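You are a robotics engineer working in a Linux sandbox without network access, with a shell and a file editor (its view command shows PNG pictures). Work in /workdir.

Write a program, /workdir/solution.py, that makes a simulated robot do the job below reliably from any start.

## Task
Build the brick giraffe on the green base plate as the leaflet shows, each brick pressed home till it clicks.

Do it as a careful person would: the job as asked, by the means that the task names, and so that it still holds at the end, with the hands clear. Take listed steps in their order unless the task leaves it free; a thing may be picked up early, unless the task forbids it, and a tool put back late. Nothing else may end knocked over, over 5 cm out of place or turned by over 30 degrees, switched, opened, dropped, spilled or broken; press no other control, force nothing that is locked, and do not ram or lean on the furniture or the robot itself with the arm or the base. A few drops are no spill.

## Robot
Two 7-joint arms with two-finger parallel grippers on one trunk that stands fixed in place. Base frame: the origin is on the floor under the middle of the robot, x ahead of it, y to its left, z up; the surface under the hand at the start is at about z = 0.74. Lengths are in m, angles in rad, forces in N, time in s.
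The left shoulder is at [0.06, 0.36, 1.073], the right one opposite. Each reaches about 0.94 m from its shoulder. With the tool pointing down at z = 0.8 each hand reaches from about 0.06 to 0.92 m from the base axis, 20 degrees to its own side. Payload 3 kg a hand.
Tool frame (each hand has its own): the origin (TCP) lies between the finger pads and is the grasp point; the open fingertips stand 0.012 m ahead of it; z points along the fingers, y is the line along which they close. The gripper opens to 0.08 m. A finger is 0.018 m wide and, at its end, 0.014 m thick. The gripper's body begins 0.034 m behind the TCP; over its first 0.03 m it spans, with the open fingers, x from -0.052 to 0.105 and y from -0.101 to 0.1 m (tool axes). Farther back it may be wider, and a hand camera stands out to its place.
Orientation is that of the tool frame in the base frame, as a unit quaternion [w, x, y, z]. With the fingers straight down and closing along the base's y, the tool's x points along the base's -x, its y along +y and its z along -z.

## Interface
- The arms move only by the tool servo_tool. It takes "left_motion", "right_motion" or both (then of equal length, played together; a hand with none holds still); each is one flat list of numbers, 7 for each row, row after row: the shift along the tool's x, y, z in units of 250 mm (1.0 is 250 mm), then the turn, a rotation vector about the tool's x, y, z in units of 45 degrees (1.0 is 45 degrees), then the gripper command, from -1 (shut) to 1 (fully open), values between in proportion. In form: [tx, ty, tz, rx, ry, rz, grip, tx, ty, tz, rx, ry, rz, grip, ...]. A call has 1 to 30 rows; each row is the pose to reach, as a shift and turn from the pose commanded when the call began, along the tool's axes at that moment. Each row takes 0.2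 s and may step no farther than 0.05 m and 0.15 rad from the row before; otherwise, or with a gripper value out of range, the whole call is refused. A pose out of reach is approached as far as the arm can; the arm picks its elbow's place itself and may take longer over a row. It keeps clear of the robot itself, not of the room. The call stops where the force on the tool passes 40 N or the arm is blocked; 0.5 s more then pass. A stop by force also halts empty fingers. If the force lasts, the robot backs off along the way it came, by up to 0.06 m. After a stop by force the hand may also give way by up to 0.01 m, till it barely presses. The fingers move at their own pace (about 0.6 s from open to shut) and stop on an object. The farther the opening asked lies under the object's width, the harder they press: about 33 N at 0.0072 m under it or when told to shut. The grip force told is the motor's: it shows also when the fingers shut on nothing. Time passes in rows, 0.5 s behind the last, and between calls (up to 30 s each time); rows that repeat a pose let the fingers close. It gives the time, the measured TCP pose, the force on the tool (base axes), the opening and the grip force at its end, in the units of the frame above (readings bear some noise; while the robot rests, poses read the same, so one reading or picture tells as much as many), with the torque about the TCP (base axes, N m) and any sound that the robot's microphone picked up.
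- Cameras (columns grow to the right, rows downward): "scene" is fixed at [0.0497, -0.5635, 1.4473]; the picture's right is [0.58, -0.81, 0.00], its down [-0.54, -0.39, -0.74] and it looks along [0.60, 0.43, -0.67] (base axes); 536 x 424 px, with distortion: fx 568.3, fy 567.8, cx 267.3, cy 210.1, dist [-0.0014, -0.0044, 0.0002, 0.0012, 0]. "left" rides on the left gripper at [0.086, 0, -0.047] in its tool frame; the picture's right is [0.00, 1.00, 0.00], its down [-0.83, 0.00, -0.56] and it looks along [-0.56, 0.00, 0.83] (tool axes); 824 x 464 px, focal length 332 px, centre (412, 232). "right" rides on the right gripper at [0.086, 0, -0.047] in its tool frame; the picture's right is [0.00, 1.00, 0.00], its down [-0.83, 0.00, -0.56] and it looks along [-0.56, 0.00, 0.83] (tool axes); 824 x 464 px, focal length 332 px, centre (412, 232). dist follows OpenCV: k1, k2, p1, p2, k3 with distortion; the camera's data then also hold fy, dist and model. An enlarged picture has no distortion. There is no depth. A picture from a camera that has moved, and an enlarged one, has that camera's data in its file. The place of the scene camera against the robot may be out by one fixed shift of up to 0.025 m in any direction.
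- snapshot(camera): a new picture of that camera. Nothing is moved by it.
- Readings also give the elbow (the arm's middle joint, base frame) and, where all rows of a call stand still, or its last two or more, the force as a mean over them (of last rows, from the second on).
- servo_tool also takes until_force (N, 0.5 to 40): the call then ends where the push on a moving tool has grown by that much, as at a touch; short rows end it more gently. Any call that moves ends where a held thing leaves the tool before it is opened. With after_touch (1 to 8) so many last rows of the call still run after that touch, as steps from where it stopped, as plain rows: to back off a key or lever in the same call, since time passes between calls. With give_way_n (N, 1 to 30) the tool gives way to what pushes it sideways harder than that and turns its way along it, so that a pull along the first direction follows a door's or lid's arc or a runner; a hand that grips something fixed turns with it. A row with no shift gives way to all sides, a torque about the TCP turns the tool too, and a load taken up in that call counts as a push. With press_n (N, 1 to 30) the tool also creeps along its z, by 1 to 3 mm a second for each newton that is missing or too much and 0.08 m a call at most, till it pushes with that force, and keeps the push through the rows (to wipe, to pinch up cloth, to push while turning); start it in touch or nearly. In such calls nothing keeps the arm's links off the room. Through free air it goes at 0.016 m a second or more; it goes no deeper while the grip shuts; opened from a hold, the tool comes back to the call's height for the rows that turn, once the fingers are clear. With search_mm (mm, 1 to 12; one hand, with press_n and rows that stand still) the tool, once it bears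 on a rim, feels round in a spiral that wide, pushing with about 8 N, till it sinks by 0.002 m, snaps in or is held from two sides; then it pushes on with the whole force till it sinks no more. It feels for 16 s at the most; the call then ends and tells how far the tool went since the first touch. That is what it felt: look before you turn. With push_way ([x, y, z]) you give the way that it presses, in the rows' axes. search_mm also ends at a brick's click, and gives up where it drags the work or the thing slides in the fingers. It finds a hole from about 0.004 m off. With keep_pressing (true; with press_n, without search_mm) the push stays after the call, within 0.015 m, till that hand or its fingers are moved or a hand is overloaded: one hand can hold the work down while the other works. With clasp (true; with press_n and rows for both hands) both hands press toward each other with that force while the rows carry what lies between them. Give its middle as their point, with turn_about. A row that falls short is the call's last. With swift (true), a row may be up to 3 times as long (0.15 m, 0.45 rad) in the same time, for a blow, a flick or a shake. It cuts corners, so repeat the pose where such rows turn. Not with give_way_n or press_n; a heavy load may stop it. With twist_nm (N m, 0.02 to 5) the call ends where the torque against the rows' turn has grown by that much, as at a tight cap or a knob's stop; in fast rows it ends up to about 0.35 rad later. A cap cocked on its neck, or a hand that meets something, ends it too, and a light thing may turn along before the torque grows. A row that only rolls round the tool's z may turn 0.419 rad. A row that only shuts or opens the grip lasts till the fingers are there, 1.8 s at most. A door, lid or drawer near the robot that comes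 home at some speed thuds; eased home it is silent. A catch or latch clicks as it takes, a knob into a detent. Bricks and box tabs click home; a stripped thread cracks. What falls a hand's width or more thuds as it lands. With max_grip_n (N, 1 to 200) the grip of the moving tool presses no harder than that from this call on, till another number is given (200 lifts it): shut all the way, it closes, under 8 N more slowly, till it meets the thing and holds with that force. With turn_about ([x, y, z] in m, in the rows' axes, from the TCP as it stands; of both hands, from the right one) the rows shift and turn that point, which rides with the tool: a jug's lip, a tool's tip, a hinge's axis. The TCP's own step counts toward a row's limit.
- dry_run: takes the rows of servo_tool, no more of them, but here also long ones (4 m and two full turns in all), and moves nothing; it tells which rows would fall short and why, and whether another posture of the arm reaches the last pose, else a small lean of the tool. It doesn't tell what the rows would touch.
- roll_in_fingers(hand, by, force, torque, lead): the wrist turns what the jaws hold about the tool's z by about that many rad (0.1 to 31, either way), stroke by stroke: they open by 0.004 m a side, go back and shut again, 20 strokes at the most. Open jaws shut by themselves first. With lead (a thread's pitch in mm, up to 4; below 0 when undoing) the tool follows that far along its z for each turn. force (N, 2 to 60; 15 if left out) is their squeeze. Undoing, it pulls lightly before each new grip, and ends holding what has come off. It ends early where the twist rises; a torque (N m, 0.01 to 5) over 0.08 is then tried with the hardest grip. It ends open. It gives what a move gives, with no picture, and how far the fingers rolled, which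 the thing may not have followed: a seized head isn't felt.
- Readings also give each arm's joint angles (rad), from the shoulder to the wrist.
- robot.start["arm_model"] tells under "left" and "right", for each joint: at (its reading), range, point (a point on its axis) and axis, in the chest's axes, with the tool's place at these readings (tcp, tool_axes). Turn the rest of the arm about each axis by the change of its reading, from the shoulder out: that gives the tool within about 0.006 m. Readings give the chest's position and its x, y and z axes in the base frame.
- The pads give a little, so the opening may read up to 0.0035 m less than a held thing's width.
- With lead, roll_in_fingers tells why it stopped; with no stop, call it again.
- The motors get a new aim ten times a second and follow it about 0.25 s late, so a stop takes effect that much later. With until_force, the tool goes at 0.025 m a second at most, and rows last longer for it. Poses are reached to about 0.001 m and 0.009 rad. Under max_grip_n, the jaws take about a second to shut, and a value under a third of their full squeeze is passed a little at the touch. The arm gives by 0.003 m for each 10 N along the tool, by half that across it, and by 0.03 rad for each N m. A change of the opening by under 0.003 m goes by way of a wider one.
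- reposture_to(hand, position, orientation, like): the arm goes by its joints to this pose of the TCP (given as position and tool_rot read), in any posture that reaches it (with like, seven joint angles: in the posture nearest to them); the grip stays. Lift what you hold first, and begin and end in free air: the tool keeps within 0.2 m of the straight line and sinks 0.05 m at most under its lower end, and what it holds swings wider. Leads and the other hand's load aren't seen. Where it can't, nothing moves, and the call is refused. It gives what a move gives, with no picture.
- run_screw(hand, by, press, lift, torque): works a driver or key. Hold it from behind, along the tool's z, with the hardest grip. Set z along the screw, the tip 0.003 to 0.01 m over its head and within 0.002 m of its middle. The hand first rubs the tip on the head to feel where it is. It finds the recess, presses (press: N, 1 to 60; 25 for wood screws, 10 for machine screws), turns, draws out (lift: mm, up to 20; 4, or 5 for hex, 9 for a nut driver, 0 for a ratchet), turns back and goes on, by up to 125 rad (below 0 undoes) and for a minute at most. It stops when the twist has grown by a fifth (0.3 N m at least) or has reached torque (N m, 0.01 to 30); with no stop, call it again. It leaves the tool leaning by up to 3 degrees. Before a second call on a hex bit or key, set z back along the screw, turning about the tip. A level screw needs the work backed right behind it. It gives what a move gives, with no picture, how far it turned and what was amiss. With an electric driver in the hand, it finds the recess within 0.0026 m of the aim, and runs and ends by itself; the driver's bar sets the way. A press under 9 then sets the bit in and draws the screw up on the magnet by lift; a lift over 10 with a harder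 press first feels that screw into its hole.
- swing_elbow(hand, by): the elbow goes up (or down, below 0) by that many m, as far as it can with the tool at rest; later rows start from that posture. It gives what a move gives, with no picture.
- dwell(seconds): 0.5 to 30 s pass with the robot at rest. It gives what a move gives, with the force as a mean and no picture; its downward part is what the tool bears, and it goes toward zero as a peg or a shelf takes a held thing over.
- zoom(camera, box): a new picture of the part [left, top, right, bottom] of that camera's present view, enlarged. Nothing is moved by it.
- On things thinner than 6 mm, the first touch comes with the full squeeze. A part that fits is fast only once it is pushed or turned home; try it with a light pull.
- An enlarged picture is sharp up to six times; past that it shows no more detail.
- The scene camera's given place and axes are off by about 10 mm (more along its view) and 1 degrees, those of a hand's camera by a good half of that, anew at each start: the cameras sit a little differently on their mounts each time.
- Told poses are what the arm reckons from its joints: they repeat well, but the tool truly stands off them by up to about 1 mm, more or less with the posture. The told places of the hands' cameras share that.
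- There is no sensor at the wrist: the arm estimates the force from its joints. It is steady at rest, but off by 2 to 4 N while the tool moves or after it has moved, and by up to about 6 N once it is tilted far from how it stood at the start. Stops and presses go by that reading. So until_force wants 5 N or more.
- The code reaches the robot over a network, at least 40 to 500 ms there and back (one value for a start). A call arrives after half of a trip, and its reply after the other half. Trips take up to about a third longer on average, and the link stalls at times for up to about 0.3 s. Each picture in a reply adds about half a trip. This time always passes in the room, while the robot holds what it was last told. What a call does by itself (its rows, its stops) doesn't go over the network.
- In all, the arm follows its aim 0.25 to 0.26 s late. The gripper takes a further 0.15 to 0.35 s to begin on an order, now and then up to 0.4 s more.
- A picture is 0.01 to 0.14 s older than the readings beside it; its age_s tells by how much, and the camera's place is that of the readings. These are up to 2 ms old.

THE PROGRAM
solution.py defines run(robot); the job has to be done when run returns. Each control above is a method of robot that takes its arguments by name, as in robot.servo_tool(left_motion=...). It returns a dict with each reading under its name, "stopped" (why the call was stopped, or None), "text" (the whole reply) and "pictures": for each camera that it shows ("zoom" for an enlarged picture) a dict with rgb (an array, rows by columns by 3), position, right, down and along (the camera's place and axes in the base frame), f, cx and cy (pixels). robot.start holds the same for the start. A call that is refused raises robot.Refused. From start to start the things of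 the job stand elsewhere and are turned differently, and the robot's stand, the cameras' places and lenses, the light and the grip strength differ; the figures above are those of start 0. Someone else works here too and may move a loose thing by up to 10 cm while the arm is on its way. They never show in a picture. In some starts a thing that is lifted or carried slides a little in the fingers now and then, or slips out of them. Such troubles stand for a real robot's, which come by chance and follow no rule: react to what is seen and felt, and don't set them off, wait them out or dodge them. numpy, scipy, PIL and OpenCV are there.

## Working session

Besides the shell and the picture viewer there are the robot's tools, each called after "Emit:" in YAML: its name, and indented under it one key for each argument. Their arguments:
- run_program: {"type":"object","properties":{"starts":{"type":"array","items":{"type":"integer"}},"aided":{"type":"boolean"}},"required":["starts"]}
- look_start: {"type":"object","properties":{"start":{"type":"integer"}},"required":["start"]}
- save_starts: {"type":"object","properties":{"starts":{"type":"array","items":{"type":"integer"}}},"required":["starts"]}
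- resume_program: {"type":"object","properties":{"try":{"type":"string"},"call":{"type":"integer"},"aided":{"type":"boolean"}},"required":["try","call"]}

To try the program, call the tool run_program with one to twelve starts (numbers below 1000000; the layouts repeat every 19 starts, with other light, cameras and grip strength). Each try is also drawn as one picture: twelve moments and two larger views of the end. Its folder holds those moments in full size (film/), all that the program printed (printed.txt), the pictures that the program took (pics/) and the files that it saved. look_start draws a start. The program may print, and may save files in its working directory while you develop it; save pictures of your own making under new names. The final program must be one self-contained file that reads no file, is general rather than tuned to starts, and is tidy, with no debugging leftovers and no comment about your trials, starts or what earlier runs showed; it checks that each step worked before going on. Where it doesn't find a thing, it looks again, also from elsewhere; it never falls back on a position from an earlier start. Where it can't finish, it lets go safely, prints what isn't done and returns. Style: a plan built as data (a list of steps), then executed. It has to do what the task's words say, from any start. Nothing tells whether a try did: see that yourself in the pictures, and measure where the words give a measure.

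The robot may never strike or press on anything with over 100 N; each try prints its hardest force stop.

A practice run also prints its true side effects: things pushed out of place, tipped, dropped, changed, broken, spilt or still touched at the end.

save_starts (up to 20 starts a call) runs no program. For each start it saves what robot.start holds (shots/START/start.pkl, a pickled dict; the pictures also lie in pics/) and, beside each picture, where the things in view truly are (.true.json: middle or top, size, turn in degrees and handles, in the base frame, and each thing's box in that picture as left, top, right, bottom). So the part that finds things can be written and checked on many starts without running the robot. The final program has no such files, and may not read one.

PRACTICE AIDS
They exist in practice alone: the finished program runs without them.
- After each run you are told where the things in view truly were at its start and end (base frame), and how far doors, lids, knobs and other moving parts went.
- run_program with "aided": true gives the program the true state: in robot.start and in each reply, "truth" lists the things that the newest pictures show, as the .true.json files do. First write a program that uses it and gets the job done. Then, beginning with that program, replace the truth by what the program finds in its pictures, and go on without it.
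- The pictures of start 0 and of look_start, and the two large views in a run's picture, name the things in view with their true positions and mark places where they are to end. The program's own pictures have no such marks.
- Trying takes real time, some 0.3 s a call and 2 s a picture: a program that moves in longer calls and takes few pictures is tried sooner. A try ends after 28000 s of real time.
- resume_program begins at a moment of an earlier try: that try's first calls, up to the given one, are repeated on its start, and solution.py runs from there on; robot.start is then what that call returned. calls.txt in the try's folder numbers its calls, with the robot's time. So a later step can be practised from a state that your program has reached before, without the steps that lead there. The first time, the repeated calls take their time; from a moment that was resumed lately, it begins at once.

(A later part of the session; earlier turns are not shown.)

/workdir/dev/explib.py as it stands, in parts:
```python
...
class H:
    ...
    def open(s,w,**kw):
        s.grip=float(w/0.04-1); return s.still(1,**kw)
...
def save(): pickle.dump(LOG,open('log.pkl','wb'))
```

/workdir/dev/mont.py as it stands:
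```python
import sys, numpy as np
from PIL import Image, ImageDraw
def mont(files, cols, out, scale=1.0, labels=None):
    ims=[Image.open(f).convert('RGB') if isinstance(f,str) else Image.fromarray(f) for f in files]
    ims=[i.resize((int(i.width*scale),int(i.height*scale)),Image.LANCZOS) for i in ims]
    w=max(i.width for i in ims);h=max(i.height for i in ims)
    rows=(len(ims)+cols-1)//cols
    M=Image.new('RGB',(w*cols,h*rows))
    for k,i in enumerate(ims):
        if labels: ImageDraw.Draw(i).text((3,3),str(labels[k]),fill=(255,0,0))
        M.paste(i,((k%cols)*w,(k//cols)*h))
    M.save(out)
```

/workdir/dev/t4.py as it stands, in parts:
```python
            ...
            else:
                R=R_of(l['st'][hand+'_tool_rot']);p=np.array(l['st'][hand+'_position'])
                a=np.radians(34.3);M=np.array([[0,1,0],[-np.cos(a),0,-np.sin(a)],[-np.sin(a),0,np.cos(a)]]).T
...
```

```bash
cd /workdir; cat > dev/t5.py <<'E'
import pickle,json,numpy as np,cv2,sys
import collections
from mont import mont
np.set_printoptions(suppress=True,precision=2,linewidth=170)
ims=[]
for s in range(19):
    st=pickle.load(open(f'shots/{s}/start.pkl','rb'))
    for cam in('left','right'):
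        rgb=st['pictures'][cam]['rgb'];im=rgb.astype('f4')
        if s%3==1: ims.append(rgb)
        T=[t for t in json.load(open(f'shots/{s}/pics/000_{cam}.true.json'))['things'] if 'box' in t]
        hsv=cv2.cvtColor(im/255,cv2.COLOR_RGB2HSV)
        v=hsv[:350,:,2];sat=hsv[:350,:,1]
        br=v>np.percentile(v,50);m=br&(sat<np.percentile(sat[br],20))
        white=np.median(im[:350][m],0)
        hsv=cv2.cvtColor(im/white.astype('f4'),cv2.COLOR_RGB2HSV)
        D=collections.defaultdict(list)
        for t in T:
            l,tp,r,b=t['box'];w=r-l;h=b-tp
            if min(w,h)<15 or b>350: continue
            D[t['name'].split()[0]].append(hsv[tp+h//3:b-h//3,l+w//3:r-w//3].reshape(-1,3))
        print(s,cam[0],white,' '.join(f"{k[:3]}{np.median(np.vstack(D[k]),0)}" for k in sorted(D)))
mont(ims,4,'dev/m1.png',.55)
E
python3 dev/t5.py
```

```text
0 l [196. 189. 171.] bla[163.07   0.04   0.17] bro[22.24  0.46  0.35] gre[136.59   0.59   0.36] yel[39.91  0.86  0.91]
0 r [192. 190. 176.] bla[211.62   0.06   0.2 ] bro[21.53  0.38  0.34] gre[136.5    0.56   0.43] lig[79.88  0.67  0.67] yel[37.74  0.8   0.8 ]
1 l [214. 202. 175.] bla[58.76  0.06  0.16] bro[20.52  0.35  0.42] gre[136.95   0.63   0.5 ] lig[78.3   0.69  0.84] yel[40.15  0.85  0.93]
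1 r [192. 190. 173.] bla[205.05   0.05   0.17] bro[21.9   0.44  0.31] gre[137.36   0.59   0.53] lig[78.99  0.66  0.78] yel[38.44  0.81  0.82]
2 l [210. 203. 181.] bro[22.97  0.47  0.33] gre[136.55   0.62   0.37] yel[40.28  0.87  0.9 ]
2 r [193. 188. 170.] bla[181.27   0.05   0.19] bro[23.23  0.47  0.37] gre[136.03   0.57   0.41] lig[79.55  0.68  0.63] yel[38.82  0.83  0.77]
3 l [217. 206. 189.] bla[49.66  0.04  0.16] bro[22.06  0.47  0.39] gre[137.17   0.62   0.5 ] yel[39.76  0.86  0.91]
3 r [182. 173. 153.] bla[153.92   0.05   0.17] bro[22.68  0.47  0.38] gre[135.6    0.56   0.53] lig[78.23  0.7   0.81] yel[38.08  0.82  0.74]
4 l [169. 168. 152.] bla[156.92   0.05   0.16] bro[23.04  0.49  0.34] gre[137.65   0.64   0.49] lig[78.79  0.68  0.59] yel[39.98  0.89  0.93]
4 r [186. 192. 181.] bla[184.78   0.06   0.2 ] bro[23.32  0.46  0.31] lig[80.79  0.67  0.68] yel[38.6   0.82  0.68]
5 l [161. 155. 145.] bla[83.51  0.04  0.24] bro[22.26  0.49  0.45] gre[136.72   0.65   0.58] lig[77.66  0.67  0.88] yel[38.24  0.85  1.03]
5 r [170. 170. 168.] bla[214.29   0.09   0.19] bro[21.42  0.44  0.36] gre[138.6    0.63   0.52] lig[79.45  0.69  0.76] yel[38.54  0.83  0.87]
6 l [196. 198. 189.] bla[175.15   0.07   0.18] bro[22.42  0.46  0.39] gre[138.38   0.63   0.49] lig[80.    0.67  0.76] yel[38.95  0.82  0.89]
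6 r [155. 164. 163.] bla[205.92   0.11   0.19] bro[21.51  0.37  0.32] gre[138.89   0.59   0.54] lig[80.57  0.67  0.82] yel[38.49  0.82  0.85]
7 l [226. 214. 193.] bro[22.06  0.46  0.37] gre[131.84   0.5    0.38] yel[38.95  0.83  0.75]
7 r [180. 176. 163.] bla[209.43   0.06   0.21] gre[135.04   0.52   0.44] lig[78.67  0.68  0.8 ] yel[37.34  0.76  0.81]
8 l [199. 196. 177.] bro[21.88  0.43  0.41] gre[136.49   0.58   0.42] yel[40.51  0.91  0.91]
8 r [182. 178. 158.] bla[174.07   0.07   0.19] bro[22.19  0.46  0.34] gre[136.29   0.59   0.45] lig[79.03  0.68  0.62] yel[38.88  0.83  0.96]
9 l [197. 190. 177.] bro[21.75  0.46  0.41] gre[136.92   0.59   0.52] yel[40.12  0.84  0.95]
9 r [186. 181. 167.] bla[219.29   0.04   0.19] bro[18.2   0.29  0.48] gre[136.92   0.61   0.53] lig[78.13  0.69  0.79] yel[37.69  0.78  0.82]
10 l [197. 191. 170.] bla[201.5    0.05   0.17] bro[22.78  0.51  0.4 ] gre[137.18   0.64   0.49] yel[40.63  0.88  0.96]
10 r [180. 171. 149.] bla[207.17   0.04   0.21] yel[38.53  0.86  0.78]
11 l [178. 177. 169.] bro[20.95  0.45  0.41] gre[137.78   0.58   0.51] yel[39.83  0.87  0.96]
11 r [234. 234. 226.] yel[36.62  0.79  0.49]
12 l [200. 193. 175.] bro[22.6   0.45  0.31] gre[135.22   0.58   0.33] yel[39.75  0.85  0.87]
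12 r [163. 157. 150.] bla[213.54   0.04   0.17] bro[20.12  0.37  0.34] gre[135.01   0.53   0.36] yel[38.75  0.86  0.89]
13 l [209. 204. 184.] bro[22.07  0.49  0.38] gre[138.67   0.61   0.48] yel[40.34  0.88  0.92]
13 r [206. 199. 180.] bla[190.85   0.06   0.18] bro[21.2   0.36  0.36] gre[136.45   0.55   0.52] lig[80.31  0.62  0.55] yel[37.46  0.74  0.83]
14 l [211. 208. 197.] bla[71.51  0.05  0.15] bro[22.1   0.44  0.34] gre[134.37   0.49   0.44] yel[39.32  0.84  0.92]
14 r [187. 184. 179.] bla[218.11   0.04   0.16] bro[21.6   0.42  0.34] gre[137.71   0.6    0.5 ] lig[79.47  0.68  0.67] yel[38.23  0.82  0.78]
15 l [206. 208. 197.] bro[23.16  0.47  0.41] gre[138.7    0.63   0.5 ] yel[40.2   0.85  0.95]
15 r [186. 183. 173.] bro[21.96  0.47  0.38] gre[137.15   0.56   0.52] yel[37.91  0.79  0.82]
16 l [178. 168. 154.] bro[22.59  0.51  0.39] gre[137.38   0.63   0.4 ] yel[39.31  0.86  0.9 ]
16 r [176. 171. 159.] bla[234.28   0.04   0.19] bro[21.78  0.45  0.37] gre[136.56   0.56   0.46] lig[78.22  0.69  0.9 ] yel[37.57  0.82  0.83]
17 l [183. 174. 160.] bla[214.08   0.05   0.2 ] bro[22.29  0.52  0.39] gre[137.81   0.64   0.51] yel[40.25  0.9   0.94]
17 r [148. 147. 141.] bla[216.09   0.07   0.21] bro[19.95  0.44  0.4 ] yel[37.39  0.83  0.72]
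18 l [219. 207. 185.] bla[208.42   0.05   0.2 ] bro[22.99  0.47  0.34] gre[134.88   0.57   0.35] yel[40.34  0.87  0.89]
18 r [198. 197. 180.] bla[209.28   0.06   0.21] bro[22.34  0.44  0.36] gre[136.54   0.57   0.39] lig[79.27  0.69  0.69] yel[38.68  0.83  0.8 ]
```

View /workdir/dev/m1.png

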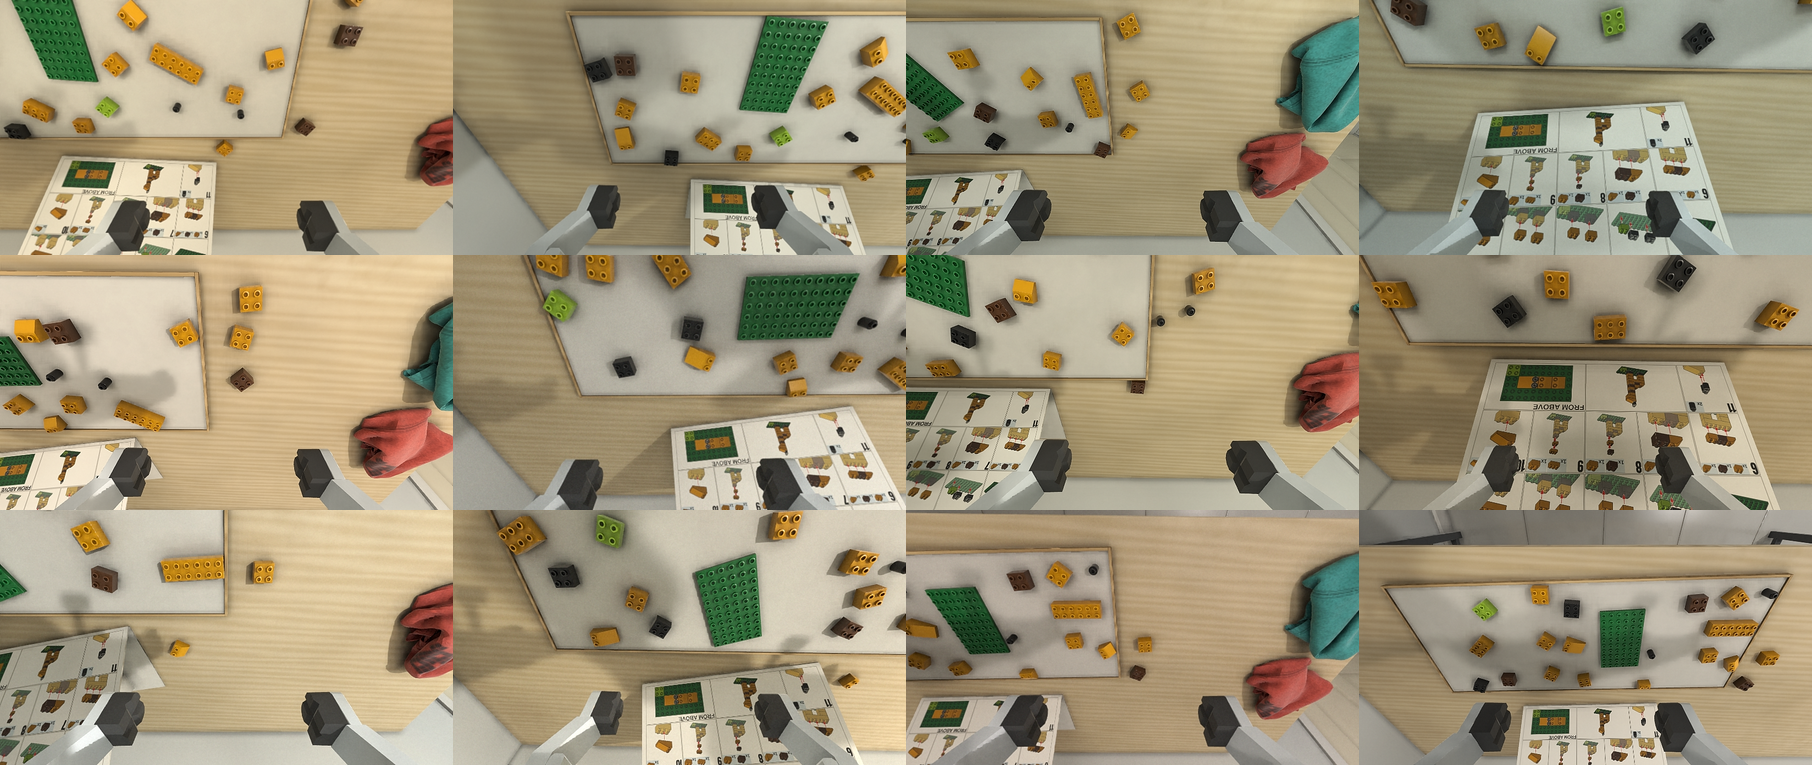

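```bash
cd /workdir; python3 -c "
import json,numpy as np
for i in range(19):
    T=json.load(open(f'shots/{i}/pics/000_scene.true.json'))['things']
    P=np.array(T[0]['centre'][:2]);L=np.array([.06,.36]);R=np.array([.06,-.36])
    d=lambda a,b:round(float(np.linalg.norm(a-b)),3)
    far=sorted([(min(d(np.array(t['centre'][:2]),L),d(np.array(t['centre'][:2]),R)),t['name'],t['centre'][:2]) for t in T[1:]])
    near=sorted(d(np.array(t['centre'][:2]),P) for t in T[1:])[:4]
    print(i,'plate L',d(P,L),'R',d(P,R),'far',far[-1],far[-2][0],'closest',far[0][0],'near plate',near)
"
mkdir -p dev/src; cat > dev/src/a_shapes.py <<'E'
"""Builds the leaflet's brick giraffe on the green base plate.

The hand cameras are calibrated on the plate's studs, every brick is found by fitting its edges to
the pictures, and the plan (a list of steps) is carried out brick by brick: look, grip, measure the
brick in the hand against the model built so far, press it home, and check that it sits.
"""
import functools
from collections import Counter, namedtuple

import cv2
import numpy as np
from scipy.optimize import least_squares
from scipy.spatial import ConvexHull
from scipy.spatial.transform import Rotation

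# ---------------------------------------------------------------------------------- the bricks

PITCH = 0.016
LAYER = 0.0192
PLATE_THICKNESS = 0.0066
PLAY = 0.00025
STUD_HEIGHT = 0.0042
STUD_RADIUS = 0.00463
BORE_RADIUS = 0.00286
SLOPE_LIP = 0.0067
HORN_RADIUS = 0.0077

# Studs along x, studs along y, and the form. A slope has its studs at -x and falls toward +x.
KINDS = {
    "2x2": (2, 2, "block"),
    "2x3": (3, 2, "block"),
    "2x6": (6, 2, "block"),
    "2x2 slope": (2, 2, "slope"),
    "2x3 slope": (3, 2, "slope"),
    "horn": (1, 1, "round"),
    "plate": (10, 6, "block"),
}

# ------------------------------------------------------------------------------------ the plan

# The leaflet's step, the brick, and its middle in the columns, rows and layers of the view from
# above (column 0 at the tail, row 0 at the bottom), with its turn in degrees.
Step = namedtuple("Step", "number colour kind column row layer turn")
PLAN = [
    Step(2, "black", "2x2", 1.5, 2.5, 0, 0),
    Step(2, "black", "2x2", 5.5, 2.5, 0, 0),
    Step(2, "light green", "2x2", 8.5, 0.5, 0, 0),
    Step(3, "yellow", "2x2", 1.5, 2.5, 1, 0),
    Step(3, "yellow", "2x2", 5.5, 2.5, 1, 0),
    Step(4, "yellow", "2x2", 1.5, 2.5, 2, 0),
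    Step(4, "yellow", "2x2", 5.5, 2.5, 2, 0),
    Step(5, "yellow", "2x6", 3.5, 2.5, 3, 0),
    Step(6, "yellow", "2x2", 5.5, 2.5, 4, 0),
    Step(6, "brown", "2x2", 3.5, 2.5, 4, 0),
    Step(6, "yellow", "2x2 slope", 1.5, 2.5, 4, 180),
    Step(7, "brown", "2x2", 5.5, 2.5, 5, 0),
    Step(7, "yellow", "2x2 slope", 3.5, 2.5, 5, 180),
    Step(8, "yellow", "2x2", 5.5, 2.5, 6, 0),
    Step(8, "brown", "2x2", 5.5, 2.5, 7, 0),
    Step(9, "yellow", "2x2", 5.5, 2.5, 8, 0),
    Step(9, "yellow", "2x3", 6, 2.5, 9, 0),
    Step(10, "yellow", "2x3 slope", 6, 2.5, 10, 0),
    Step(11, "black", "horn", 5, 2, 11, 0),
    Step(11, "black", "horn", 5, 3, 11, 0),
]

# --------------------------------------------------------------------- poses (4 x 4 matrices)


def frame(rotation=None, position=(0, 0, 0)):
    T = np.eye(4)
    if rotation is not None:
        T[:3, :3] = rotation
    T[:3, 3] = position
    return T


def shift(x=0.0, y=0.0, z=0.0):
    return frame(None, (x, y, z))


def turn(x=0.0, y=0.0, z=0.0):
    return frame(Rotation.from_rotvec((x, y, z)).as_matrix())


def upright(x, y, z, yaw):
    return shift(x, y, z) @ turn(z=yaw)


def inverse(T):
    return frame(T[:3, :3].T, -T[:3, :3].T @ T[:3, 3])


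def apply(T, points):
    return np.asarray(points) @ T[:3, :3].T + T[:3, 3]


def rotvec(T):
    return Rotation.from_matrix(T[:3, :3]).as_rotvec()


def heading(T):
    """The turn about the vertical, read from the y axis so that a pitch does not matter."""
    return np.arctan2(-T[0, 1], T[1, 1])


def wrap(angle):
    return (angle + np.pi) % (2 * np.pi) - np.pi


def gap(A, B):
    """The level distance between two poses."""
    return np.linalg.norm(A[:2, 3] - B[:2, 3])


def seat(step):
    """The pose of a step's brick (the middle of its foot) in the plate's frame."""
    return upright((step.column - 4.5) * PITCH, (step.row - 2.5) * PITCH,
                   PLATE_THICKNESS + step.layer * LAYER, np.radians(step.turn))


# -------------------------------------------------------------------------------------- shapes

# Edge samples (points, tangents, the length each stands for), convex solids as sets of planes,
# the feet of round bodies, whose outline depends on the view, and the corners of the hull.
Shape = namedtuple("Shape", "points tangents lengths solids rounds corners")


def solid(corners):
    planes = np.unique(np.round(ConvexHull(corners).equations, 6), axis=0)
    return np.resize(planes, (14, 4))


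def box_corners(xs, ys, zs):
    return np.array([(x, y, z) for x in xs for y in ys for z in zs], float)


def circle(x, y, z, radius, count):
    angles = np.arange(count) * 2 * np.pi / count
    out = np.column_stack([np.cos(angles), np.sin(angles), np.zeros(count)])
    return (np.array([x, y, z]) + radius * out, np.cross([0, 0, 1], out),
            np.full(count, 2 * np.pi * radius / count))


def segment(a, b):
    a, b = np.array(a, float), np.array(b, float)
    length = np.linalg.norm(b - a)
    count = max(2, round(length / 0.0025))
    along = (np.arange(count)[:, None] + 0.5) / count
    return a + along * (b - a), np.tile((b - a) / length, (count, 1)), np.full(count, length / count)


def post(x, y, radius, low, high):
    return np.vstack([circle(x, y, z, radius, 12)[0] for z in (low, high)])


def half_size(kind):
    columns, rows, form = KINDS[kind]
    if form == "round":
        return np.array([HORN_RADIUS, HORN_RADIUS])
    return np.array([columns, rows]) * PITCH / 2 - PLAY


@functools.cache
def shape_of(kind):
    columns, rows, form = KINDS[kind]
    a, b = half_size(kind)
    top = PLATE_THICKNESS if kind == "plate" else LAYER
    if form == "round":
        edges = [circle(0, 0, z, a, 24) for z in (0, top)]
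        bodies = [post(0, 0, a, 0, top)]
    else:
        side = [(-a, 0), (a, 0), (a, top), (-a, top)]
        if form == "slope":
            side[2:3] = [(a, SLOPE_LIP), (PITCH - a, top)]
        edges = [segment((x, -b, z), (x, b, z)) for x, z in side]
        edges += [segment((p[0], y, p[1]), (q[0], y, q[1]))
                  for p, q in zip(side, side[1:] + side[:1]) for y in (-b, b)]
        bodies = [np.array([(x, y, z) for x, z in side for y in (-b, b)])]
    for column in range(1 if form == "slope" else columns):
        for row in range(rows):
            x, y = (column - (columns - 1) / 2) * PITCH, (row - (rows - 1) / 2) * PITCH
            edges += [circle(x, y, top, STUD_RADIUS, 12), circle(x, y, top + STUD_HEIGHT, STUD_RADIUS, 12),
                      circle(x, y, top + STUD_HEIGHT, BORE_RADIUS, 10)]
            bodies.append(post(x, y, STUD_RADIUS, top, top + STUD_HEIGHT))
    corners = np.vstack(bodies)
    return Shape(*(np.concatenate(part) for part in zip(*edges)), np.array([solid(c) for c in bodies]),
                 np.zeros((1 if form == "round" else 0, 3)), corners[ConvexHull(corners).vertices])


def placed(shape, T):
    return Shape(apply(T, shape.points), shape.tangents @ T[:3, :3].T, shape.lengths,
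                 shape.solids @ inverse(T), apply(T, shape.rounds), apply(T, shape.corners))


def joined(shapes):
    return Shape(*(np.concatenate(part) for part in zip(*shapes)))


@functools.cache
def model_after(count):
    """The plate with the first count bricks of the plan on it."""
    return joined([shape_of("plate")] + [placed(shape_of(s.kind), seat(s)) for s in PLAN[:count]])


def part_near(shape, point, radius):
    """The shape with only those of its edges that lie near the point."""
    near = np.linalg.norm(shape.points - point, axis=1) < radius
    return shape._replace(points=shape.points[near], tangents=shape.tangents[near],
                          lengths=shape.lengths[near])


def finger_corners(opening):
    """The tip and the shank of both fingers, in the tool's frame."""
    inner, parts = opening / 2, []
    for side in (-1, 1):
        parts.append(box_corners((-0.0098, 0.0098), side * (inner + np.array([0, 0.0148])), (-0.008, 0.0125)))
        parts.append(np.vstack([
            box_corners((-0.0105, 0.0105), side * (inner + np.array([0, 0.018])), (-0.006,)),
            box_corners((-0.012, 0.012), side * (inner + np.array([0, 0.036])), (-0.04,))]))
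    return parts


def unblocked(points, eye, solids):
    """Which of the points no solid hides from the eye."""
    planes = solids.reshape(-1, 4).astype(np.float32)
    height = points.astype(np.float32) @ planes[:, :3].T + (planes[:, 3] + np.float32(1.5e-4))
    rate = (eye - points).astype(np.float32) @ planes[:, :3].T
    rate[rate == 0] = 1e-9
    crossing = (-height / rate).reshape(len(points), *solids.shape[:2])
    entering = rate.reshape(crossing.shape) < 0
    return ~(np.where(entering, crossing, 0).max(2) < np.where(entering, 1, crossing).min(2)).any(1)


E
cat > dev/src/b_vision.py <<'E'
# ------------------------------------------------------------------------------------ pictures

Outline = namedtuple("Outline", "points pixels normals lengths")
Fit = namedtuple("Fit", "pose support seen")


class Picture:
    """A hand camera's picture with the camera's pose and what of the hand stands in its way."""

    def __init__(self, data, tool, mount, opening):
        self.rgb = np.asarray(data["rgb"], np.float32)
        self.focal, self.centre = data["f"], np.array([data["cx"], data["cy"]])
        self.size = np.array(self.rgb.shape[1::-1])
        self.tool, self.camera = tool, tool @ mount
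        self.fingers = [apply(tool, c) for c in finger_corners(opening)]
        self.blockers = np.array([solid(c) for c in self.fingers])
        self.smooth = cv2.GaussianBlur(self.rgb, (0, 0), 0.7)
        self.directions = {}

    @property
    def eye(self):
        return self.camera[:3, 3]

    def project(self, points):
        local = apply(inverse(self.camera), points)
        return local[..., :2] / np.maximum(local[..., 2:], 0.005) * self.focal + self.centre

    def on_level(self, pixels, z):
        """Where the pixels' rays meet the level z."""
        flat = (np.asarray(pixels, float) - self.centre) / self.focal
        rays = np.concatenate([flat, np.ones_like(flat[..., :1])], -1) @ self.camera[:3, :3].T
        return self.eye + rays * (z - self.eye[2]) / np.minimum(rays[..., 2:], -0.05)

    def scale(self, point):
        """Pixels to the metre at the point."""
        return self.focal / max((point - self.eye) @ self.camera[:3, 2], 0.02)

    def holds(self, pixels, margin=3):
        return ((pixels >= margin) & (pixels < self.size - margin)).all(-1)

    def silhouette(self, corners):
        mask = np.zeros(self.size[::-1], np.uint8)
        hull = cv2.convexHull(np.round(self.project(corners) * 8).astype(np.int32))
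        return cv2.fillConvexPoly(mask, hull, 1, shift=3) > 0

    @functools.cached_property
    def free(self):
        """The pixels that the fingers leave free."""
        return ~grown(np.any([self.silhouette(c) for c in self.fingers], 0), round(self.focal / 40))

    def edge_directions(self, shrink):
        """For each pixel the doubled angle of its edge, as a vector no longer than 1."""
        if shrink not in self.directions:
            image = cv2.resize(self.smooth, None, fx=1 / shrink, fy=1 / shrink, interpolation=cv2.INTER_AREA)
            gx, gy = (cv2.Sobel(image, -1, dx, 1 - dx) / 8 for dx in (1, 0))
            xx, yy, xy = (gx * gx).sum(2), (gy * gy).sum(2), (gx * gy).sum(2)
            floor = 4 * np.percentile(xx + yy, 40) + 4
            self.directions[shrink] = np.dstack([xx - yy, 2 * xy]) / (xx + yy + floor)[..., None]
        return self.directions[shrink]

    def outline(self, shape, T, blockers=()):
        """The edges of the shape at pose T that this picture should show."""
        eye = apply(inverse(T), self.eye)
        edges = [shape[:3]]
        for foot in shape.rounds:
            across = np.cross(eye - foot, [0, 0, 1])
            across *= HORN_RADIUS / np.linalg.norm(across)
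            edges += [segment(foot + s * across, foot + s * across + [0, 0, LAYER]) for s in (-1, 1)]
        points, tangents, lengths = (np.concatenate(part) for part in zip(*edges))
        keep = self.holds(self.project(apply(T, points)))
        solids = np.concatenate([shape.solids] + [b @ T for b in (self.blockers, *blockers)])
        keep[keep] = unblocked(points[keep], eye, solids)
        world = apply(T, points[keep])
        pixels = self.project(world)
        along = self.project(world + 1e-4 * tangents[keep] @ T[:3, :3].T) - pixels
        span = np.linalg.norm(along, axis=1) + 1e-9
        seen = lengths[keep] * np.minimum(span / 1e-4 / self.scale(T[:3, 3] + shape.points.mean(0) @ T[:3, :3].T), 1)
        return Outline(world, pixels, along[:, ::-1] * [1, -1] / span[:, None], seen)

    def nearest_edges(self, outline, reach):
        """How far along its normal each sample finds an edge, in pixels, and that edge's contrast."""
        steps = np.arange(-np.ceil(reach) - 1, np.ceil(reach) + 1.25, 0.5)
        profile = 0
        for aside in (-1.2, 0, 1.2):
            start = outline.pixels + aside * outline.normals[:, ::-1] * [1, -1]
            grid = (start[:, None] + steps[:, None] * outline.normals[:, None]).astype(np.float32)
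            profile = profile + cv2.remap(self.smooth, grid, None, cv2.INTER_CUBIC, None, cv2.BORDER_REPLICATE) / 3
        slope, steps = np.linalg.norm(profile[:, 2:] - profile[:, :-2], axis=2), steps[2:-2]
        before, here, after = slope[:, :-2], slope[:, 1:-1], slope[:, 2:]
        merit = np.where((here > before) & (here >= after), here * np.exp(-1.4 * (steps / reach) ** 2), 0)
        best = np.arange(len(merit)), merit.argmax(1)
        bend = np.minimum(before[best] - 2 * here[best] + after[best], -1e-6)
        offset = steps[best[1]] + np.clip(0.25 * (before[best] - after[best]) / bend, -0.25, 0.25)
        return offset, np.where(merit[best] > 0, here[best], 0)

    def support(self, outline):
        """How well the picture bears the outline out: about 0 by chance, toward 1 at best."""
        if len(outline.pixels) < 10:
            return 0.0
        shrink = self.shrink_for(outline.points.mean(0), 4000)
        grid = ((outline.pixels[:, None] + 0.5) / shrink - 0.5).astype(np.float32)
        found = cv2.remap(self.edge_directions(shrink), grid, None, cv2.INTER_LINEAR)[:, 0]
        return float(np.average((found * doubled(outline.normals)).sum(1), weights=outline.lengths + 1e-9))

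    def shrink_for(self, point, scale):
        return max(1, round(self.scale(point) / scale))


def grown(mask, radius):
    disc = cv2.getStructuringElement(cv2.MORPH_ELLIPSE, (2 * radius + 1, 2 * radius + 1))
    return cv2.dilate(mask.astype(np.uint8), disc) > 0


def doubled(normals):
    return np.column_stack([normals[:, 0] ** 2 - normals[:, 1] ** 2, 2 * normals[:, 0] * normals[:, 1]])


# ---------------------------------------------------------------- fitting shapes to pictures

# How far a fit may plausibly stray from its first guess: turns about x, y, z, shifts along them.
STANDING = np.array([1e-5, 1e-5, 0.2, 0.02, 0.02, 0.003])
ANYHOW = np.array([0.1, 0.1, 0.1, 0.01, 0.01, 0.01])


def match(picture, shape, T, radius, blockers=()):
    """Slides the outline over the picture; gives its best merit and the level shift that it takes."""
    outline = picture.outline(shape, T, blockers)
    if len(outline.pixels) < 10:
        return -np.inf, T
    middle = outline.points.mean(0)
    shrink = picture.shrink_for(middle, 1500)
    reach = int(np.ceil(radius * picture.scale(middle) / shrink))
    key = shrink, reach
    if key not in picture.directions:
        soft = cv2.GaussianBlur(picture.edge_directions(shrink), (0, 0), 0.6)
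        picture.directions[key] = np.pad(soft, ((reach, reach + 2), (reach, reach + 2), (0, 0)))
    side = 2 * reach + 1
    windows = np.lib.stride_tricks.sliding_window_view(picture.directions[key], (side, side), (0, 1))
    u, v = np.round((outline.pixels + 0.5) / shrink - 0.5).astype(int).T
    weights = (doubled(outline.normals) * outline.lengths[:, None]).astype(np.float32)
    merit = sum(np.tensordot(weights[k:k + 200], windows[v[k:k + 200], u[k:k + 200]], 2)
                for k in range(0, len(u), 200))
    row, column = np.unravel_index(merit.argmax(), merit.shape)
    pixel = picture.project(middle) + shrink * (np.array([column, row]) - reach)
    return merit.max() - 0.2 * outline.lengths.sum(), shift(*picture.on_level(pixel, middle[2]) - middle) @ T


def refine(picture, shape, start, freedom, blockers=(), reaches=(1.5, 1.2, 0.8, 0.5, 0.4, 0.4), prior=None):
    """Moves the shape till its edges lie on the picture's; reaches are in mm."""
    T, prior = start, start if prior is None else prior
    for reach in reaches:
        outline = picture.outline(shape, T, blockers)
        if len(outline.pixels) < 10:
            return Fit(T, 0.0, 0.0)
        pixels = max(reach * 1e-3 * picture.scale(outline.points.mean(0)), 1.3)
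        offset, contrast = picture.nearest_edges(outline, pixels)
        local = apply(inverse(picture.camera), outline.points)
        pull = np.column_stack([outline.normals, -(outline.normals * local[:, :2]).sum(1) / local[:, 2]])
        pull = pull * picture.focal / local[:, 2:] @ picture.camera[:3, :3].T
        jacobian = np.hstack([np.cross(outline.points - T[:3, 3], pull), pull])
        trust = contrast ** 2 / (contrast ** 2 + 8.0 ** 2) * np.minimum(outline.lengths / 0.0015, 1)
        strayed = np.concatenate([rotvec(T @ inverse(prior)), T[:3, 3] - prior[:3, 3]])
        change, spread = np.zeros(6), max(0.3 * pixels, 0.35)
        for _ in range(5):
            weights = trust / (spread ** 2 + (offset - jacobian @ change) ** 2)
            change = np.linalg.solve(jacobian.T * weights @ jacobian + np.diag(freedom ** -2.0),
                                     jacobian.T * weights @ offset - strayed / freedom ** 2)
        T = frame((turn(*change[:3]) @ T)[:3, :3], T[:3, 3] + change[3:])
    outline = picture.outline(shape, T, blockers)
    return Fit(T, picture.support(outline), outline.lengths.sum())


def merit_of(fit):
    return (fit.support - 0.3) * fit.seen


def locate(picture, shape, guesses, radius, freedom=STANDING, blockers=(), tries=2):
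    """The best fit of the shape within the radius round any of the guessed poses."""
    matches = sorted((match(picture, shape, T, radius, blockers) for T in guesses), key=lambda m: -m[0])
    fits = [refine(picture, shape, match(picture, shape, T, 0.003, blockers)[1], freedom, blockers)
            for _, T in matches[:tries]]
    return max(fits, key=merit_of)


def turned(T, angles):
    return [frame((turn(z=a) @ T)[:3, :3], T[:3, 3]) for a in angles]


# ------------------------------------------------------------------------------------- colours

# The range of hue (degrees), saturation and brightness, with the tray's grey taken as white.
COLOURS = {
    "yellow": ((28, 52), (0.64, 1), (0.25, 9)),
    "light green": ((62, 100), (0.42, 1), (0.2, 9)),
    "green": ((115, 160), (0.3, 1), (0.08, 9)),
    "brown": ((5, 29), (0.26, 0.75), (0.08, 0.6)),
    "black": ((0, 360), (0, 0.25), (0, 0.34)),
    "grey": ((0, 360), (0, 0.14), (0.45, 9)),
    "wood": ((25, 55), (0.2, 0.6), (0.35, 9)),
}


def grey_of(picture):
    """The colour of the bright, least coloured part of the picture."""
    pixels = picture.smooth[picture.free][::7]
    pixels = pixels[pixels.max(1) > np.median(pixels.max(1))]
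    saturation = 1 - pixels.min(1) / pixels.max(1)
    return np.median(pixels[saturation <= np.percentile(saturation, 20)], 0)


def colour_masks(picture, tint):
    balanced = picture.smooth / np.float32(tint)
    hsv = cv2.cvtColor(balanced / np.percentile(balanced[picture.free][::7].max(1), 70), cv2.COLOR_RGB2HSV)
    return {name: (cv2.inRange(hsv, *np.transpose(np.float32(ranges))) > 0) & picture.free
            for name, ranges in COLOURS.items()}


def blobs(mask):
    """The pixels of each patch of the mask, largest first."""
    count, labels, stats, _ = cv2.connectedComponentsWithStats(mask.astype(np.uint8))
    return [np.argwhere(labels == k)[:, ::-1] for k in 1 + np.argsort(-stats[1:, 4]) if stats[k, 4] > 30]


def tidy(mask):
    mask = cv2.morphologyEx(mask.astype(np.uint8), cv2.MORPH_OPEN, np.ones((3, 3)))
    return cv2.morphologyEx(mask, cv2.MORPH_CLOSE, np.ones((5, 5))) > 0


E
cat > dev/src/c_find.py <<'E'
# ------------------------------------------------------------------------------ finding things

WORKSPACE = np.array([[0.15, -0.8], [1.05, 0.8]])


class Brick:
    """A loose brick; its kind is None where a patch of its colour fits no brick that stands."""

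    def __init__(self, colour, kind, pose, merit=0.0):
        self.colour, self.kind, self.pose, self.merit = colour, kind, pose, merit


def symmetry(kind):
    """The least turn that brings the brick into itself."""
    columns, rows, form = KINDS[kind]
    return 2 * np.pi if form == "slope" else np.pi / 2 if columns == rows else np.pi


def all_turns(kind):
    if kind == "horn":
        return [0.0]
    return np.arange(0, symmetry(kind), 0.0022 / np.linalg.norm(half_size(kind)))


def filled(picture, masks, colour, corners):
    """The share of a body's silhouette that has the colour."""
    inside = picture.silhouette(corners) & picture.free
    return masks[colour][inside].mean() if inside.any() else 0.0


def identify(picture, masks, colour, pixels, floor):
    """The standing brick that best explains a patch of colour, or None."""
    patch = picture.on_level(pixels, floor + LAYER / 2)
    extent = max(cv2.minAreaRect(patch[:, :2].astype(np.float32))[1])
    guess, best = upright(*patch.mean(0)[:2], floor, 0), None
    for kind in {step.kind for step in PLAN if step.colour == colour}:
        length = 2 * half_size(kind)[0]
        if length > 1.3 * extent:
            continue
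        shape = shape_of(kind)
        radius = np.clip((extent - length) / 2, 0.008, 0.04)
        fit = locate(picture, shape, turned(guess, all_turns(kind)), radius)
        corners = apply(fit.pose, shape.corners)
        share = filled(picture, masks, colour, corners)
        whole = picture.holds(picture.project(corners), 0).all()
        if whole and fit.support > 0.45 and share > 0.4 and (best is None or merit_of(fit) > best.merit):
            best = Brick(colour, kind, fit.pose, merit_of(fit))
            best.support, best.share = fit.support, share
    return best


def find_bricks(picture, masks, floor):
    """All bricks, and other patches of their colours, that the picture shows from steeply above."""
    found = []
    for colour in {step.colour for step in PLAN}:
        left = tidy(masks[colour])
        waiting = blobs(left)
        while waiting:
            pixels = waiting.pop()
            middle = picture.on_level(pixels.mean(0), floor + LAYER / 2)
            offset = middle - picture.eye
            area = len(pixels) / picture.scale(middle) ** 2
            least = 0.00012 if colour == "black" else 0.0004
            if (not least < area < 0.009 or np.linalg.norm(offset[:2]) > -1.1 * offset[2]
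                    or (middle[:2] < WORKSPACE[0]).any() or (middle[:2] > WORKSPACE[1]).any()):
                continue
            brick = identify(picture, masks, colour, pixels, floor)
            if brick is None:
                if picture.holds(pixels, 2).all():
                    found.append(Brick(colour, None, shift(*middle[:2], floor)))
                continue
            found.append(brick)
            rest = np.zeros_like(left)
            rest[pixels[:, 1], pixels[:, 0]] = True
            rest &= ~grown(picture.silhouette(apply(brick.pose, shape_of(brick.kind).corners)), 2)
            if rest.sum() < 0.9 * len(pixels):
                waiting += blobs(tidy(rest))
    return found


def find_plate(picture, masks, floor, model):
    """The fit of the plate, with what is built on it, to the picture's green, or None."""
    fits = []
    for pixels in blobs(grown(tidy(masks["green"]), 2))[:3]:
        patch = picture.on_level(pixels, floor + PLATE_THICKNESS)[:, :2]
        middle, sides, angle = cv2.minAreaRect(patch.astype(np.float32))
        if 0.13 < max(sides) < 0.22 and 0.07 < min(sides) < 0.14:
            guess = upright(*middle, floor, np.radians(angle + 90 * (sides[0] < sides[1])))
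            angles = [a + half for a in np.radians(np.arange(-4.5, 5, 1.5)) for half in (0, np.pi)]
            fits.append(locate(picture, model, turned(guess, angles), 0.012, STANDING * [500, 500, 1, 1, 1, 3]))
    fits = [fit for fit in fits if fit.support > 0.4]
    return max(fits, key=merit_of) if fits else None


E
cat > dev/lib.py <<'E'
import glob,os
_d=os.path.dirname(os.path.abspath(__file__))
for _f in sorted(glob.glob(_d+'/src/*.py')): exec(compile(open(_f).read(),_f,'exec'))
np.set_printoptions(suppress=True,precision=2,linewidth=170)
def tool_of(st,h):
    q=st[h+'_tool_rot'];return frame(Rotation.from_quat([*q[1:],q[0]]).as_matrix(),st[h+'_position'])
def nominal():
    a=np.radians(34.3);return frame(np.array([[0,1,0],[-np.cos(a),0,-np.sin(a)],[-np.sin(a),0,np.cos(a)]]).T,[.086,0,-.0475])
def overlay(pic,items,sc=2,gam=1.0):
    im=cv2.resize((255*(pic.rgb/255)**gam).astype('u1'),None,fx=sc,fy=sc,interpolation=cv2.INTER_CUBIC)
    for uv,label in items:
        for u in uv: cv2.circle(im,tuple(int(x) for x in np.round((u+.5)*sc-.5)),1,(255,0,255),-1)
        if label and len(uv): cv2.putText(im,label,tuple(int(x) for x in uv.min(0)*sc),0,.5,(255,0,0),1,cv2.LINE_AA)
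    return im
E
cat > dev/t6.py <<'E'
from lib import *
import pickle,json,time,sys
from mont import mont
ims=[]
for s in map(int,sys.argv[1:]):
    st=pickle.load(open(f'shots/{s}/start.pkl','rb'))
    for h in('left','right'):
        t0=time.time()
        pic=Picture(st['pictures'][h],tool_of(st,h),nominal(),.08)
        m=colour_masks(pic,grey_of(pic))
        B=find_bricks(pic,m,.747);P=find_plate(pic,m,.749,model_after(0))
        T=json.load(open(f'shots/{s}/pics/000_{h}.true.json'))['things']
        out=[]
        for b in B:
            t=min(T,key=lambda t:np.linalg.norm(b.pose[:2,3]-t['centre'][:2]));d=np.linalg.norm(b.pose[:2,3]-t['centre'][:2])
            name=t['name'].replace('two-by-two','2x2').replace('two-by-six','2x6').replace('two-by-three','2x3').replace('sloped','slope').replace(' brick','')
            if b.kind is None: out.append(f'?{b.colour}'+(f'({name})' if d<.02 else ''))
            elif d<.02 and name!=f'{b.colour} {b.kind}': out.append(f'WRONG {b.kind} for {name}')
            elif d<.02 and abs((np.degrees(heading(b.pose))-t['yaw']+45)%90-45)>3: out.append(f'YAW {name}')
            elif d>.02: out.append(f'+{b.colour} {b.kind}')
        K=[b for b in B if b.kind]
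        print(s,h,len(K),'t',round(time.time()-t0,1),'minsup',np.round(sorted(b.support for b in K)[:2],2),'minshare',np.round(sorted(b.share for b in K)[:1],2),'plate',P and round(P.support,2),out)
        ims.append(overlay(pic,[(pic.outline(shape_of(b.kind),b.pose).pixels,f'{b.kind} {b.support:.2f}') if b.kind else (pic.project(b.pose[None,:3,3]),'?'+b.colour) for b in B]))
mont(ims[:4],2,'dev/m1.png',.6)
E
export OMP_NUM_THREADS=1 OPENBLAS_NUM_THREADS=1; python3 dev/t6.py 0 1 2 3 4 5 6 7 8 9 & python3 dev/t6.py 10 11 12 13 14 15 16 17 18 > dev/o2.txt; wait; cat dev/o2.txt
```

```text
0 plate L 0.76 R 0.595 far (0.749, 'yellow two-by-two brick', [0.719, -0.003]) 0.742 closest 0.46 near plate [0.095, 0.1, 0.146, 0.148]
1 plate L 0.674 R 0.492 far (0.736, 'yellow two-by-two brick', [0.766, 0.153]) 0.657 closest 0.378 near plate [0.145, 0.153, 0.155, 0.188]
2 plate L 0.747 R 0.587 far (0.739, 'yellow two-by-two sloped brick', [0.722, -0.032]) 0.679 closest 0.442 near plate [0.133, 0.135, 0.149, 0.158]
3 plate L 0.689 R 0.631 far (0.751, 'yellow two-by-six brick', [0.811, 0.362]) 0.744 closest 0.458 near plate [0.155, 0.165, 0.194, 0.206]
4 plate L 0.527 R 0.585 far (0.647, 'light green two-by-two brick', [0.611, 0.02]) 0.607 closest 0.339 near plate [0.131, 0.141, 0.146, 0.187]
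5 plate L 0.817 R 0.685 far (0.842, 'yellow two-by-two brick', [0.84, -0.043]) 0.822 closest 0.533 near plate [0.111, 0.117, 0.122, 0.162]
6 plate L 0.634 R 0.493 far (0.659, 'yellow two-by-six brick', [0.641, 0.049]) 0.629 closest 0.348 near plate [0.138, 0.146, 0.178, 0.219]
7 plate L 0.713 R 0.607 far (0.764, 'yellow two-by-two sloped brick', [0.755, -0.042]) 0.719 closest 0.438 near plate [0.093, 0.127, 0.142, 0.156]
8 plate L 0.713 R 0.607 far (0.752, 'yellow two-by-two sloped brick', [0.805, 0.258]) 0.696 closest 0.476 near plate [0.112, 0.128, 0.133, 0.149]
9 plate L 0.643 R 0.587 far (0.691, 'yellow two-by-two brick', [0.66, -0.018]) 0.648 closest 0.33 near plate [0.107, 0.107, 0.119, 0.144]
10 plate L 0.584 R 0.44 far (0.599, 'brown two-by-two brick', [0.653, 0.277]) 0.585 closest 0.293 near plate [0.115, 0.141, 0.145, 0.178]
11 plate L 0.658 R 0.424 far (0.568, 'yellow two-by-two brick', [0.605, 0.2]) 0.534 closest 0.276 near plate [0.141, 0.165, 0.165, 0.175]
12 plate L 0.823 R 0.681 far (0.85, 'yellow two-by-two sloped brick', [0.839, 0.019]) 0.836 closest 0.5 near plate [0.102, 0.124, 0.141, 0.155]
13 plate L 0.675 R 0.588 far (0.719, 'yellow two-by-two sloped brick', [0.77, 0.246]) 0.592 closest 0.282 near plate [0.137, 0.137, 0.17, 0.186]
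14 plate L 0.635 R 0.549 far (0.721, 'black two-by-two brick', [0.74, -0.12]) 0.71 closest 0.461 near plate [0.19, 0.212, 0.218, 0.219]
15 plate L 0.532 R 0.534 far (0.501, 'yellow two-by-two brick', [0.546, -0.239]) 0.498 closest 0.298 near plate [0.112, 0.116, 0.137, 0.152]
16 plate L 0.557 R 0.709 far (0.705, 'yellow two-by-two brick', [0.693, 0.049]) 0.689 closest 0.42 near plate [0.14, 0.15, 0.168, 0.172]
17 plate L 0.606 R 0.476 far (0.635, 'yellow two-by-two brick', [0.594, 0.017]) 0.609 closest 0.238 near plate [0.092, 0.124, 0.136, 0.146]
18 plate L 0.808 R 0.667 far (0.697, 'brown two-by-two brick', [0.714, 0.12]) 0.686 closest 0.458 near plate [0.117, 0.172, 0.188, 0.193]
0 left 10 t 2.7 minsup [0.6  0.63] minshare [0.5] plate 0.68 ['+yellow 2x2', '+yellow 2x3 slope', '+black horn', '+black horn']
0 right 10 t 2.8 minsup [0.57 0.64] minshare [0.74] plate 0.7 ['+yellow 2x3', '+black horn', '?light green']
1 left 10 t 2.9 minsup [0.48 0.63] minshare [0.63] plate 0.61 ['+yellow 2x2', '+black horn', '+black horn']
1 right 11 t 3.3 minsup [0.49 0.58] minshare [0.62] plate 0.66 ['+yellow 2x3', '+yellow 2x3 slope', '+yellow 2x2']
2 left 8 t 3.0 minsup [0.5  0.52] minshare [0.68] plate 0.59 ['+yellow 2x2', '+black horn', '?black']
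2 right 8 t 3.0 minsup [0.53 0.58] minshare [0.65] plate 0.47 ['+yellow 2x3', '+yellow 2x3 slope', '+black horn', '?black']
3 left 10 t 2.5 minsup [0.51 0.52] minshare [0.71] plate 0.68 ['+yellow 2x2', '?black', '+black horn', '?black']
3 right 8 t 3.1 minsup [0.57 0.58] minshare [0.75] plate 0.55 ['+yellow 2x3 slope']
4 left 10 t 1.8 minsup [0.54 0.62] minshare [0.78] plate None ['+yellow 2x2', '+black horn']
4 right 4 t 2.0 minsup [0.7  0.76] minshare [0.69] plate None ['?yellow', '?yellow', '+yellow 2x3 slope', '?light green']
5 left 4 t 2.7 minsup [0.46 0.51] minshare [0.62] plate 0.45 ['?yellow', '+black horn', '?black']
5 right 11 t 2.9 minsup [0.51 0.53] minshare [0.71] plate 0.57 ['+yellow 2x3 slope', '+black horn', '+black horn', '?light green']
6 left 11 t 3.1 minsup [0.46 0.47] minshare [0.56] plate None ['+yellow 2x2', '?black', '+black horn', '?light green(light green 2x2)']
6 right 8 t 1.9 minsup [0.63 0.7 ] minshare [0.68] plate 0.74 ['+yellow 2x3', '+black horn']
7 left 6 t 0.4 minsup [0.72 0.73] minshare [0.74] plate None ['+yellow 2x2', '+black horn']
7 right 7 t 3.0 minsup [0.6 0.6] minshare [0.41] plate 0.69 ['+yellow 2x3 slope', '+black horn']
8 left 7 t 2.0 minsup [0.67 0.67] minshare [0.69] plate None ['+yellow 2x2', '+black horn']
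8 right 11 t 2.6 minsup [0.49 0.55] minshare [0.64] plate 0.52 ['+yellow 2x3 slope', '+yellow 2x3', '+black horn']
9 left 5 t 1.0 minsup [0.76 0.77] minshare [0.43] plate None ['+yellow 2x2', '+black horn']
9 right 8 t 2.6 minsup [0.51 0.52] minshare [0.72] plate 0.7 ['?yellow', '?yellow', '+yellow 2x3 slope', 'WRONG horn for black 2x2', 'WRONG horn for black 2x2', '?light green']
10 left 9 t 0.8 minsup [0.59 0.67] minshare [0.49] plate None ['+yellow 2x2', '+black horn', '+black horn']
10 right 5 t 1.9 minsup [0.73 0.76] minshare [0.79] plate None ['?light green', '?yellow', '?yellow', '+yellow 2x3', '?black']
11 left 7 t 0.8 minsup [0.6  0.65] minshare [0.41] plate None ['+black horn', '+black horn']
11 right 0 t 0.7 minsup [] minshare [] plate None ['?light green', '?yellow', '?yellow', '?yellow', '?black', '?brown']
12 left 6 t 1.5 minsup [0.62 0.67] minshare [0.49] plate 0.72 ['+yellow 2x2', '+black horn']
12 right 6 t 2.7 minsup [0.59 0.63] minshare [0.78] plate 0.58 ['+yellow 2x3', '+yellow 2x3 slope', '?black']
13 left 5 t 1.2 minsup [0.68 0.7 ] minshare [0.79] plate None ['+yellow 2x2']
13 right 8 t 2.8 minsup [0.6  0.68] minshare [0.63] plate 0.64 ['+yellow 2x3 slope', '+yellow 2x3']
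14 left 6 t 1.4 minsup [0.64 0.69] minshare [0.76] plate None ['+yellow 2x2']
14 right 13 t 4.6 minsup [0.46 0.49] minshare [0.55] plate 0.57 ['WRONG 2x2 slope for yellow 2x2', '+yellow 2x2', '+yellow 2x3', '+yellow 2x3 slope', '?black', '?black', '?black(black 2x2)']
15 left 3 t 1.6 minsup [0.69 0.72] minshare [0.79] plate None ['+yellow 2x2', '?black']
15 right 5 t 2.7 minsup [0.6  0.63] minshare [0.68] plate None ['?light green', '?yellow', '?yellow', '?yellow', '+yellow 2x2', '+yellow 2x3', '+yellow 2x3 slope']
16 left 9 t 2.7 minsup [0.46 0.6 ] minshare [0.62] plate 0.6 ['+yellow 2x2', '+black horn', '+black horn']
16 right 11 t 3.8 minsup [0.55 0.57] minshare [0.69] plate 0.56 ['+yellow 2x3 slope', '+yellow 2x3', '+yellow 2x2', '+black horn', '?black']
17 left 4 t 1.8 minsup [0.67 0.73] minshare [0.78] plate 0.8 ['?black']
17 right 4 t 1.8 minsup [0.76 0.76] minshare [0.77] plate None ['?light green', '?yellow', '?yellow']
18 left 10 t 3.0 minsup [0.47 0.52] minshare [0.74] plate 0.49 ['+yellow 2x2', '?black']
18 right 9 t 2.9 minsup [0.51 0.54] minshare [0.69] plate 0.41 ['+yellow 2x3 slope', '+yellow 2x3']
```

```bash
cd /workdir; cat > dev/t7.py <<'E'
from lib import *
import pickle,json
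from PIL import Image
M=nominal()@frame(Rotation.from_rotvec(np.radians([.28,.12,.19])).as_matrix(),[.00005,-.00387,.00482])
j=json.load(open('runs/003_start7/pics/002_right.json'));j['rgb']=np.array(Image.open('runs/003_start7/pics/002_right.png').convert('RGB'))
tool=tool_of({'right_position':[0.6995,-0.1306,1.0001],'right_tool_rot':[0.216,0.002,0.976,-0.002]},'right')
p=Picture(j,tool,M,.08)
uv=np.array([823,463])-np.array([(152,347),(560,294),(539,27),(117,28)])
L=pickle.load(open('runs/005_start7/log.pkl','rb'))
S=[Picture(l['pic'],tool_of(l['st'],'right'),M,.08) for l in L if l['tag']=='survey']
def corners(x):
    T=upright(*x[:4])@turn(y=x[4]);return apply(T,[(0,x[5]/2,0),(0,-x[5]/2,0),(0,-x[5]/2,x[6]),(0,x[5]/2,x[6])])
def f(x):
    c=corners(x);return np.r_[(p.project(c)-uv).ravel(),(S[0].project(c[:2])-[(710,322),(414,364)]).ravel(),S[1].project(c[0])-(1355-824,322)]
s=least_squares(f,[.85,-.1,.74,0,.4,.35,.25]);print(s.fun,s.x[:3]*1e3,np.degrees(s.x[3:5]),s.x[5:]*1e3);print(corners(s.x)*1e3)
print(S[0].on_level([(228,34),(270,304)],.752)*1e3,S[1].on_level([(1571-824,33),(1497-824,303)],.752)*1e3)
l=[l for l in L if l['tag']=='slope'][1]
q=Picture(l['pic'],tool_of(l['st'],'right'),M,.08)
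def hline(x,z):return q.project(np.array([[x,y,z] for y in np.linspace(-.12,.05,60)]))
l2=[l for l in L if l['tag']=='cal'][3];q2=Picture(l2['pic'],tool_of(l2['st'],'right'),M,.08)
l3=[l for l in L if l['tag']=='slope'][0];q3=Picture(l3['pic'],tool_of(l3['st'],'right'),M,.08)
l4=[l for l in L if l['tag']=='cal'][6];q4=Picture(l4['pic'],tool_of(l4['st'],'right'),M,.08)
import matplotlib; matplotlib.use('Agg')
E
sed -i '$d' dev/t7.py; cat >> dev/t7.py <<'E'
rows=[]
for l in L:
    if l['hand']!='right': continue
    q=Picture(l['pic'],tool_of(l['st'],'right'),M,.08)
    xs=np.arange(.765,.80,.00005);P=np.array([[[x,y,.753] for x in xs] for y in np.linspace(-.16,-.14,40)])
    g=q.project(P)
    if q.holds(g).all() and q.free[g[...,1].astype(int),g[...,0].astype(int)].all():
        im=cv2.remap(q.rgb,g.astype('f4'),None,cv2.INTER_CUBIC).astype('u1').copy()
        cv2.putText(im,f'{(.78-q.eye[0])/(q.eye[2]-.753):.2f}',(2,15),0,.5,(255,0,0));rows.append(((.78-q.eye[0])/(q.eye[2]-.753),im))
rows.sort(key=lambda r:r[0])
Image.fromarray(np.vstack([r[1] for r in rows])).save('dev/m1.png')
E
python3 dev/t7.py
```

```text
[ 1.26  0.58  0.53 -0.13  0.23 -0.69  0.17  0.55 -0.71 -0.41 -1.03 -0.57 -1.37  1.08] [852.64 -92.09 746.33] [ 9.66 30.08] [419.66 298.09]
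[[ 817.42  114.76  746.33]
 [ 887.85 -298.94  746.33]
 [1035.16 -273.86 1004.26]
 [ 964.73  139.84 1004.26]]
[[ 465.38 -489.1   752.  ]
 [ 784.11 -491.3   752.  ]] [[464.89 298.21 752.  ]
 [782.99 301.65 752.  ]]
```

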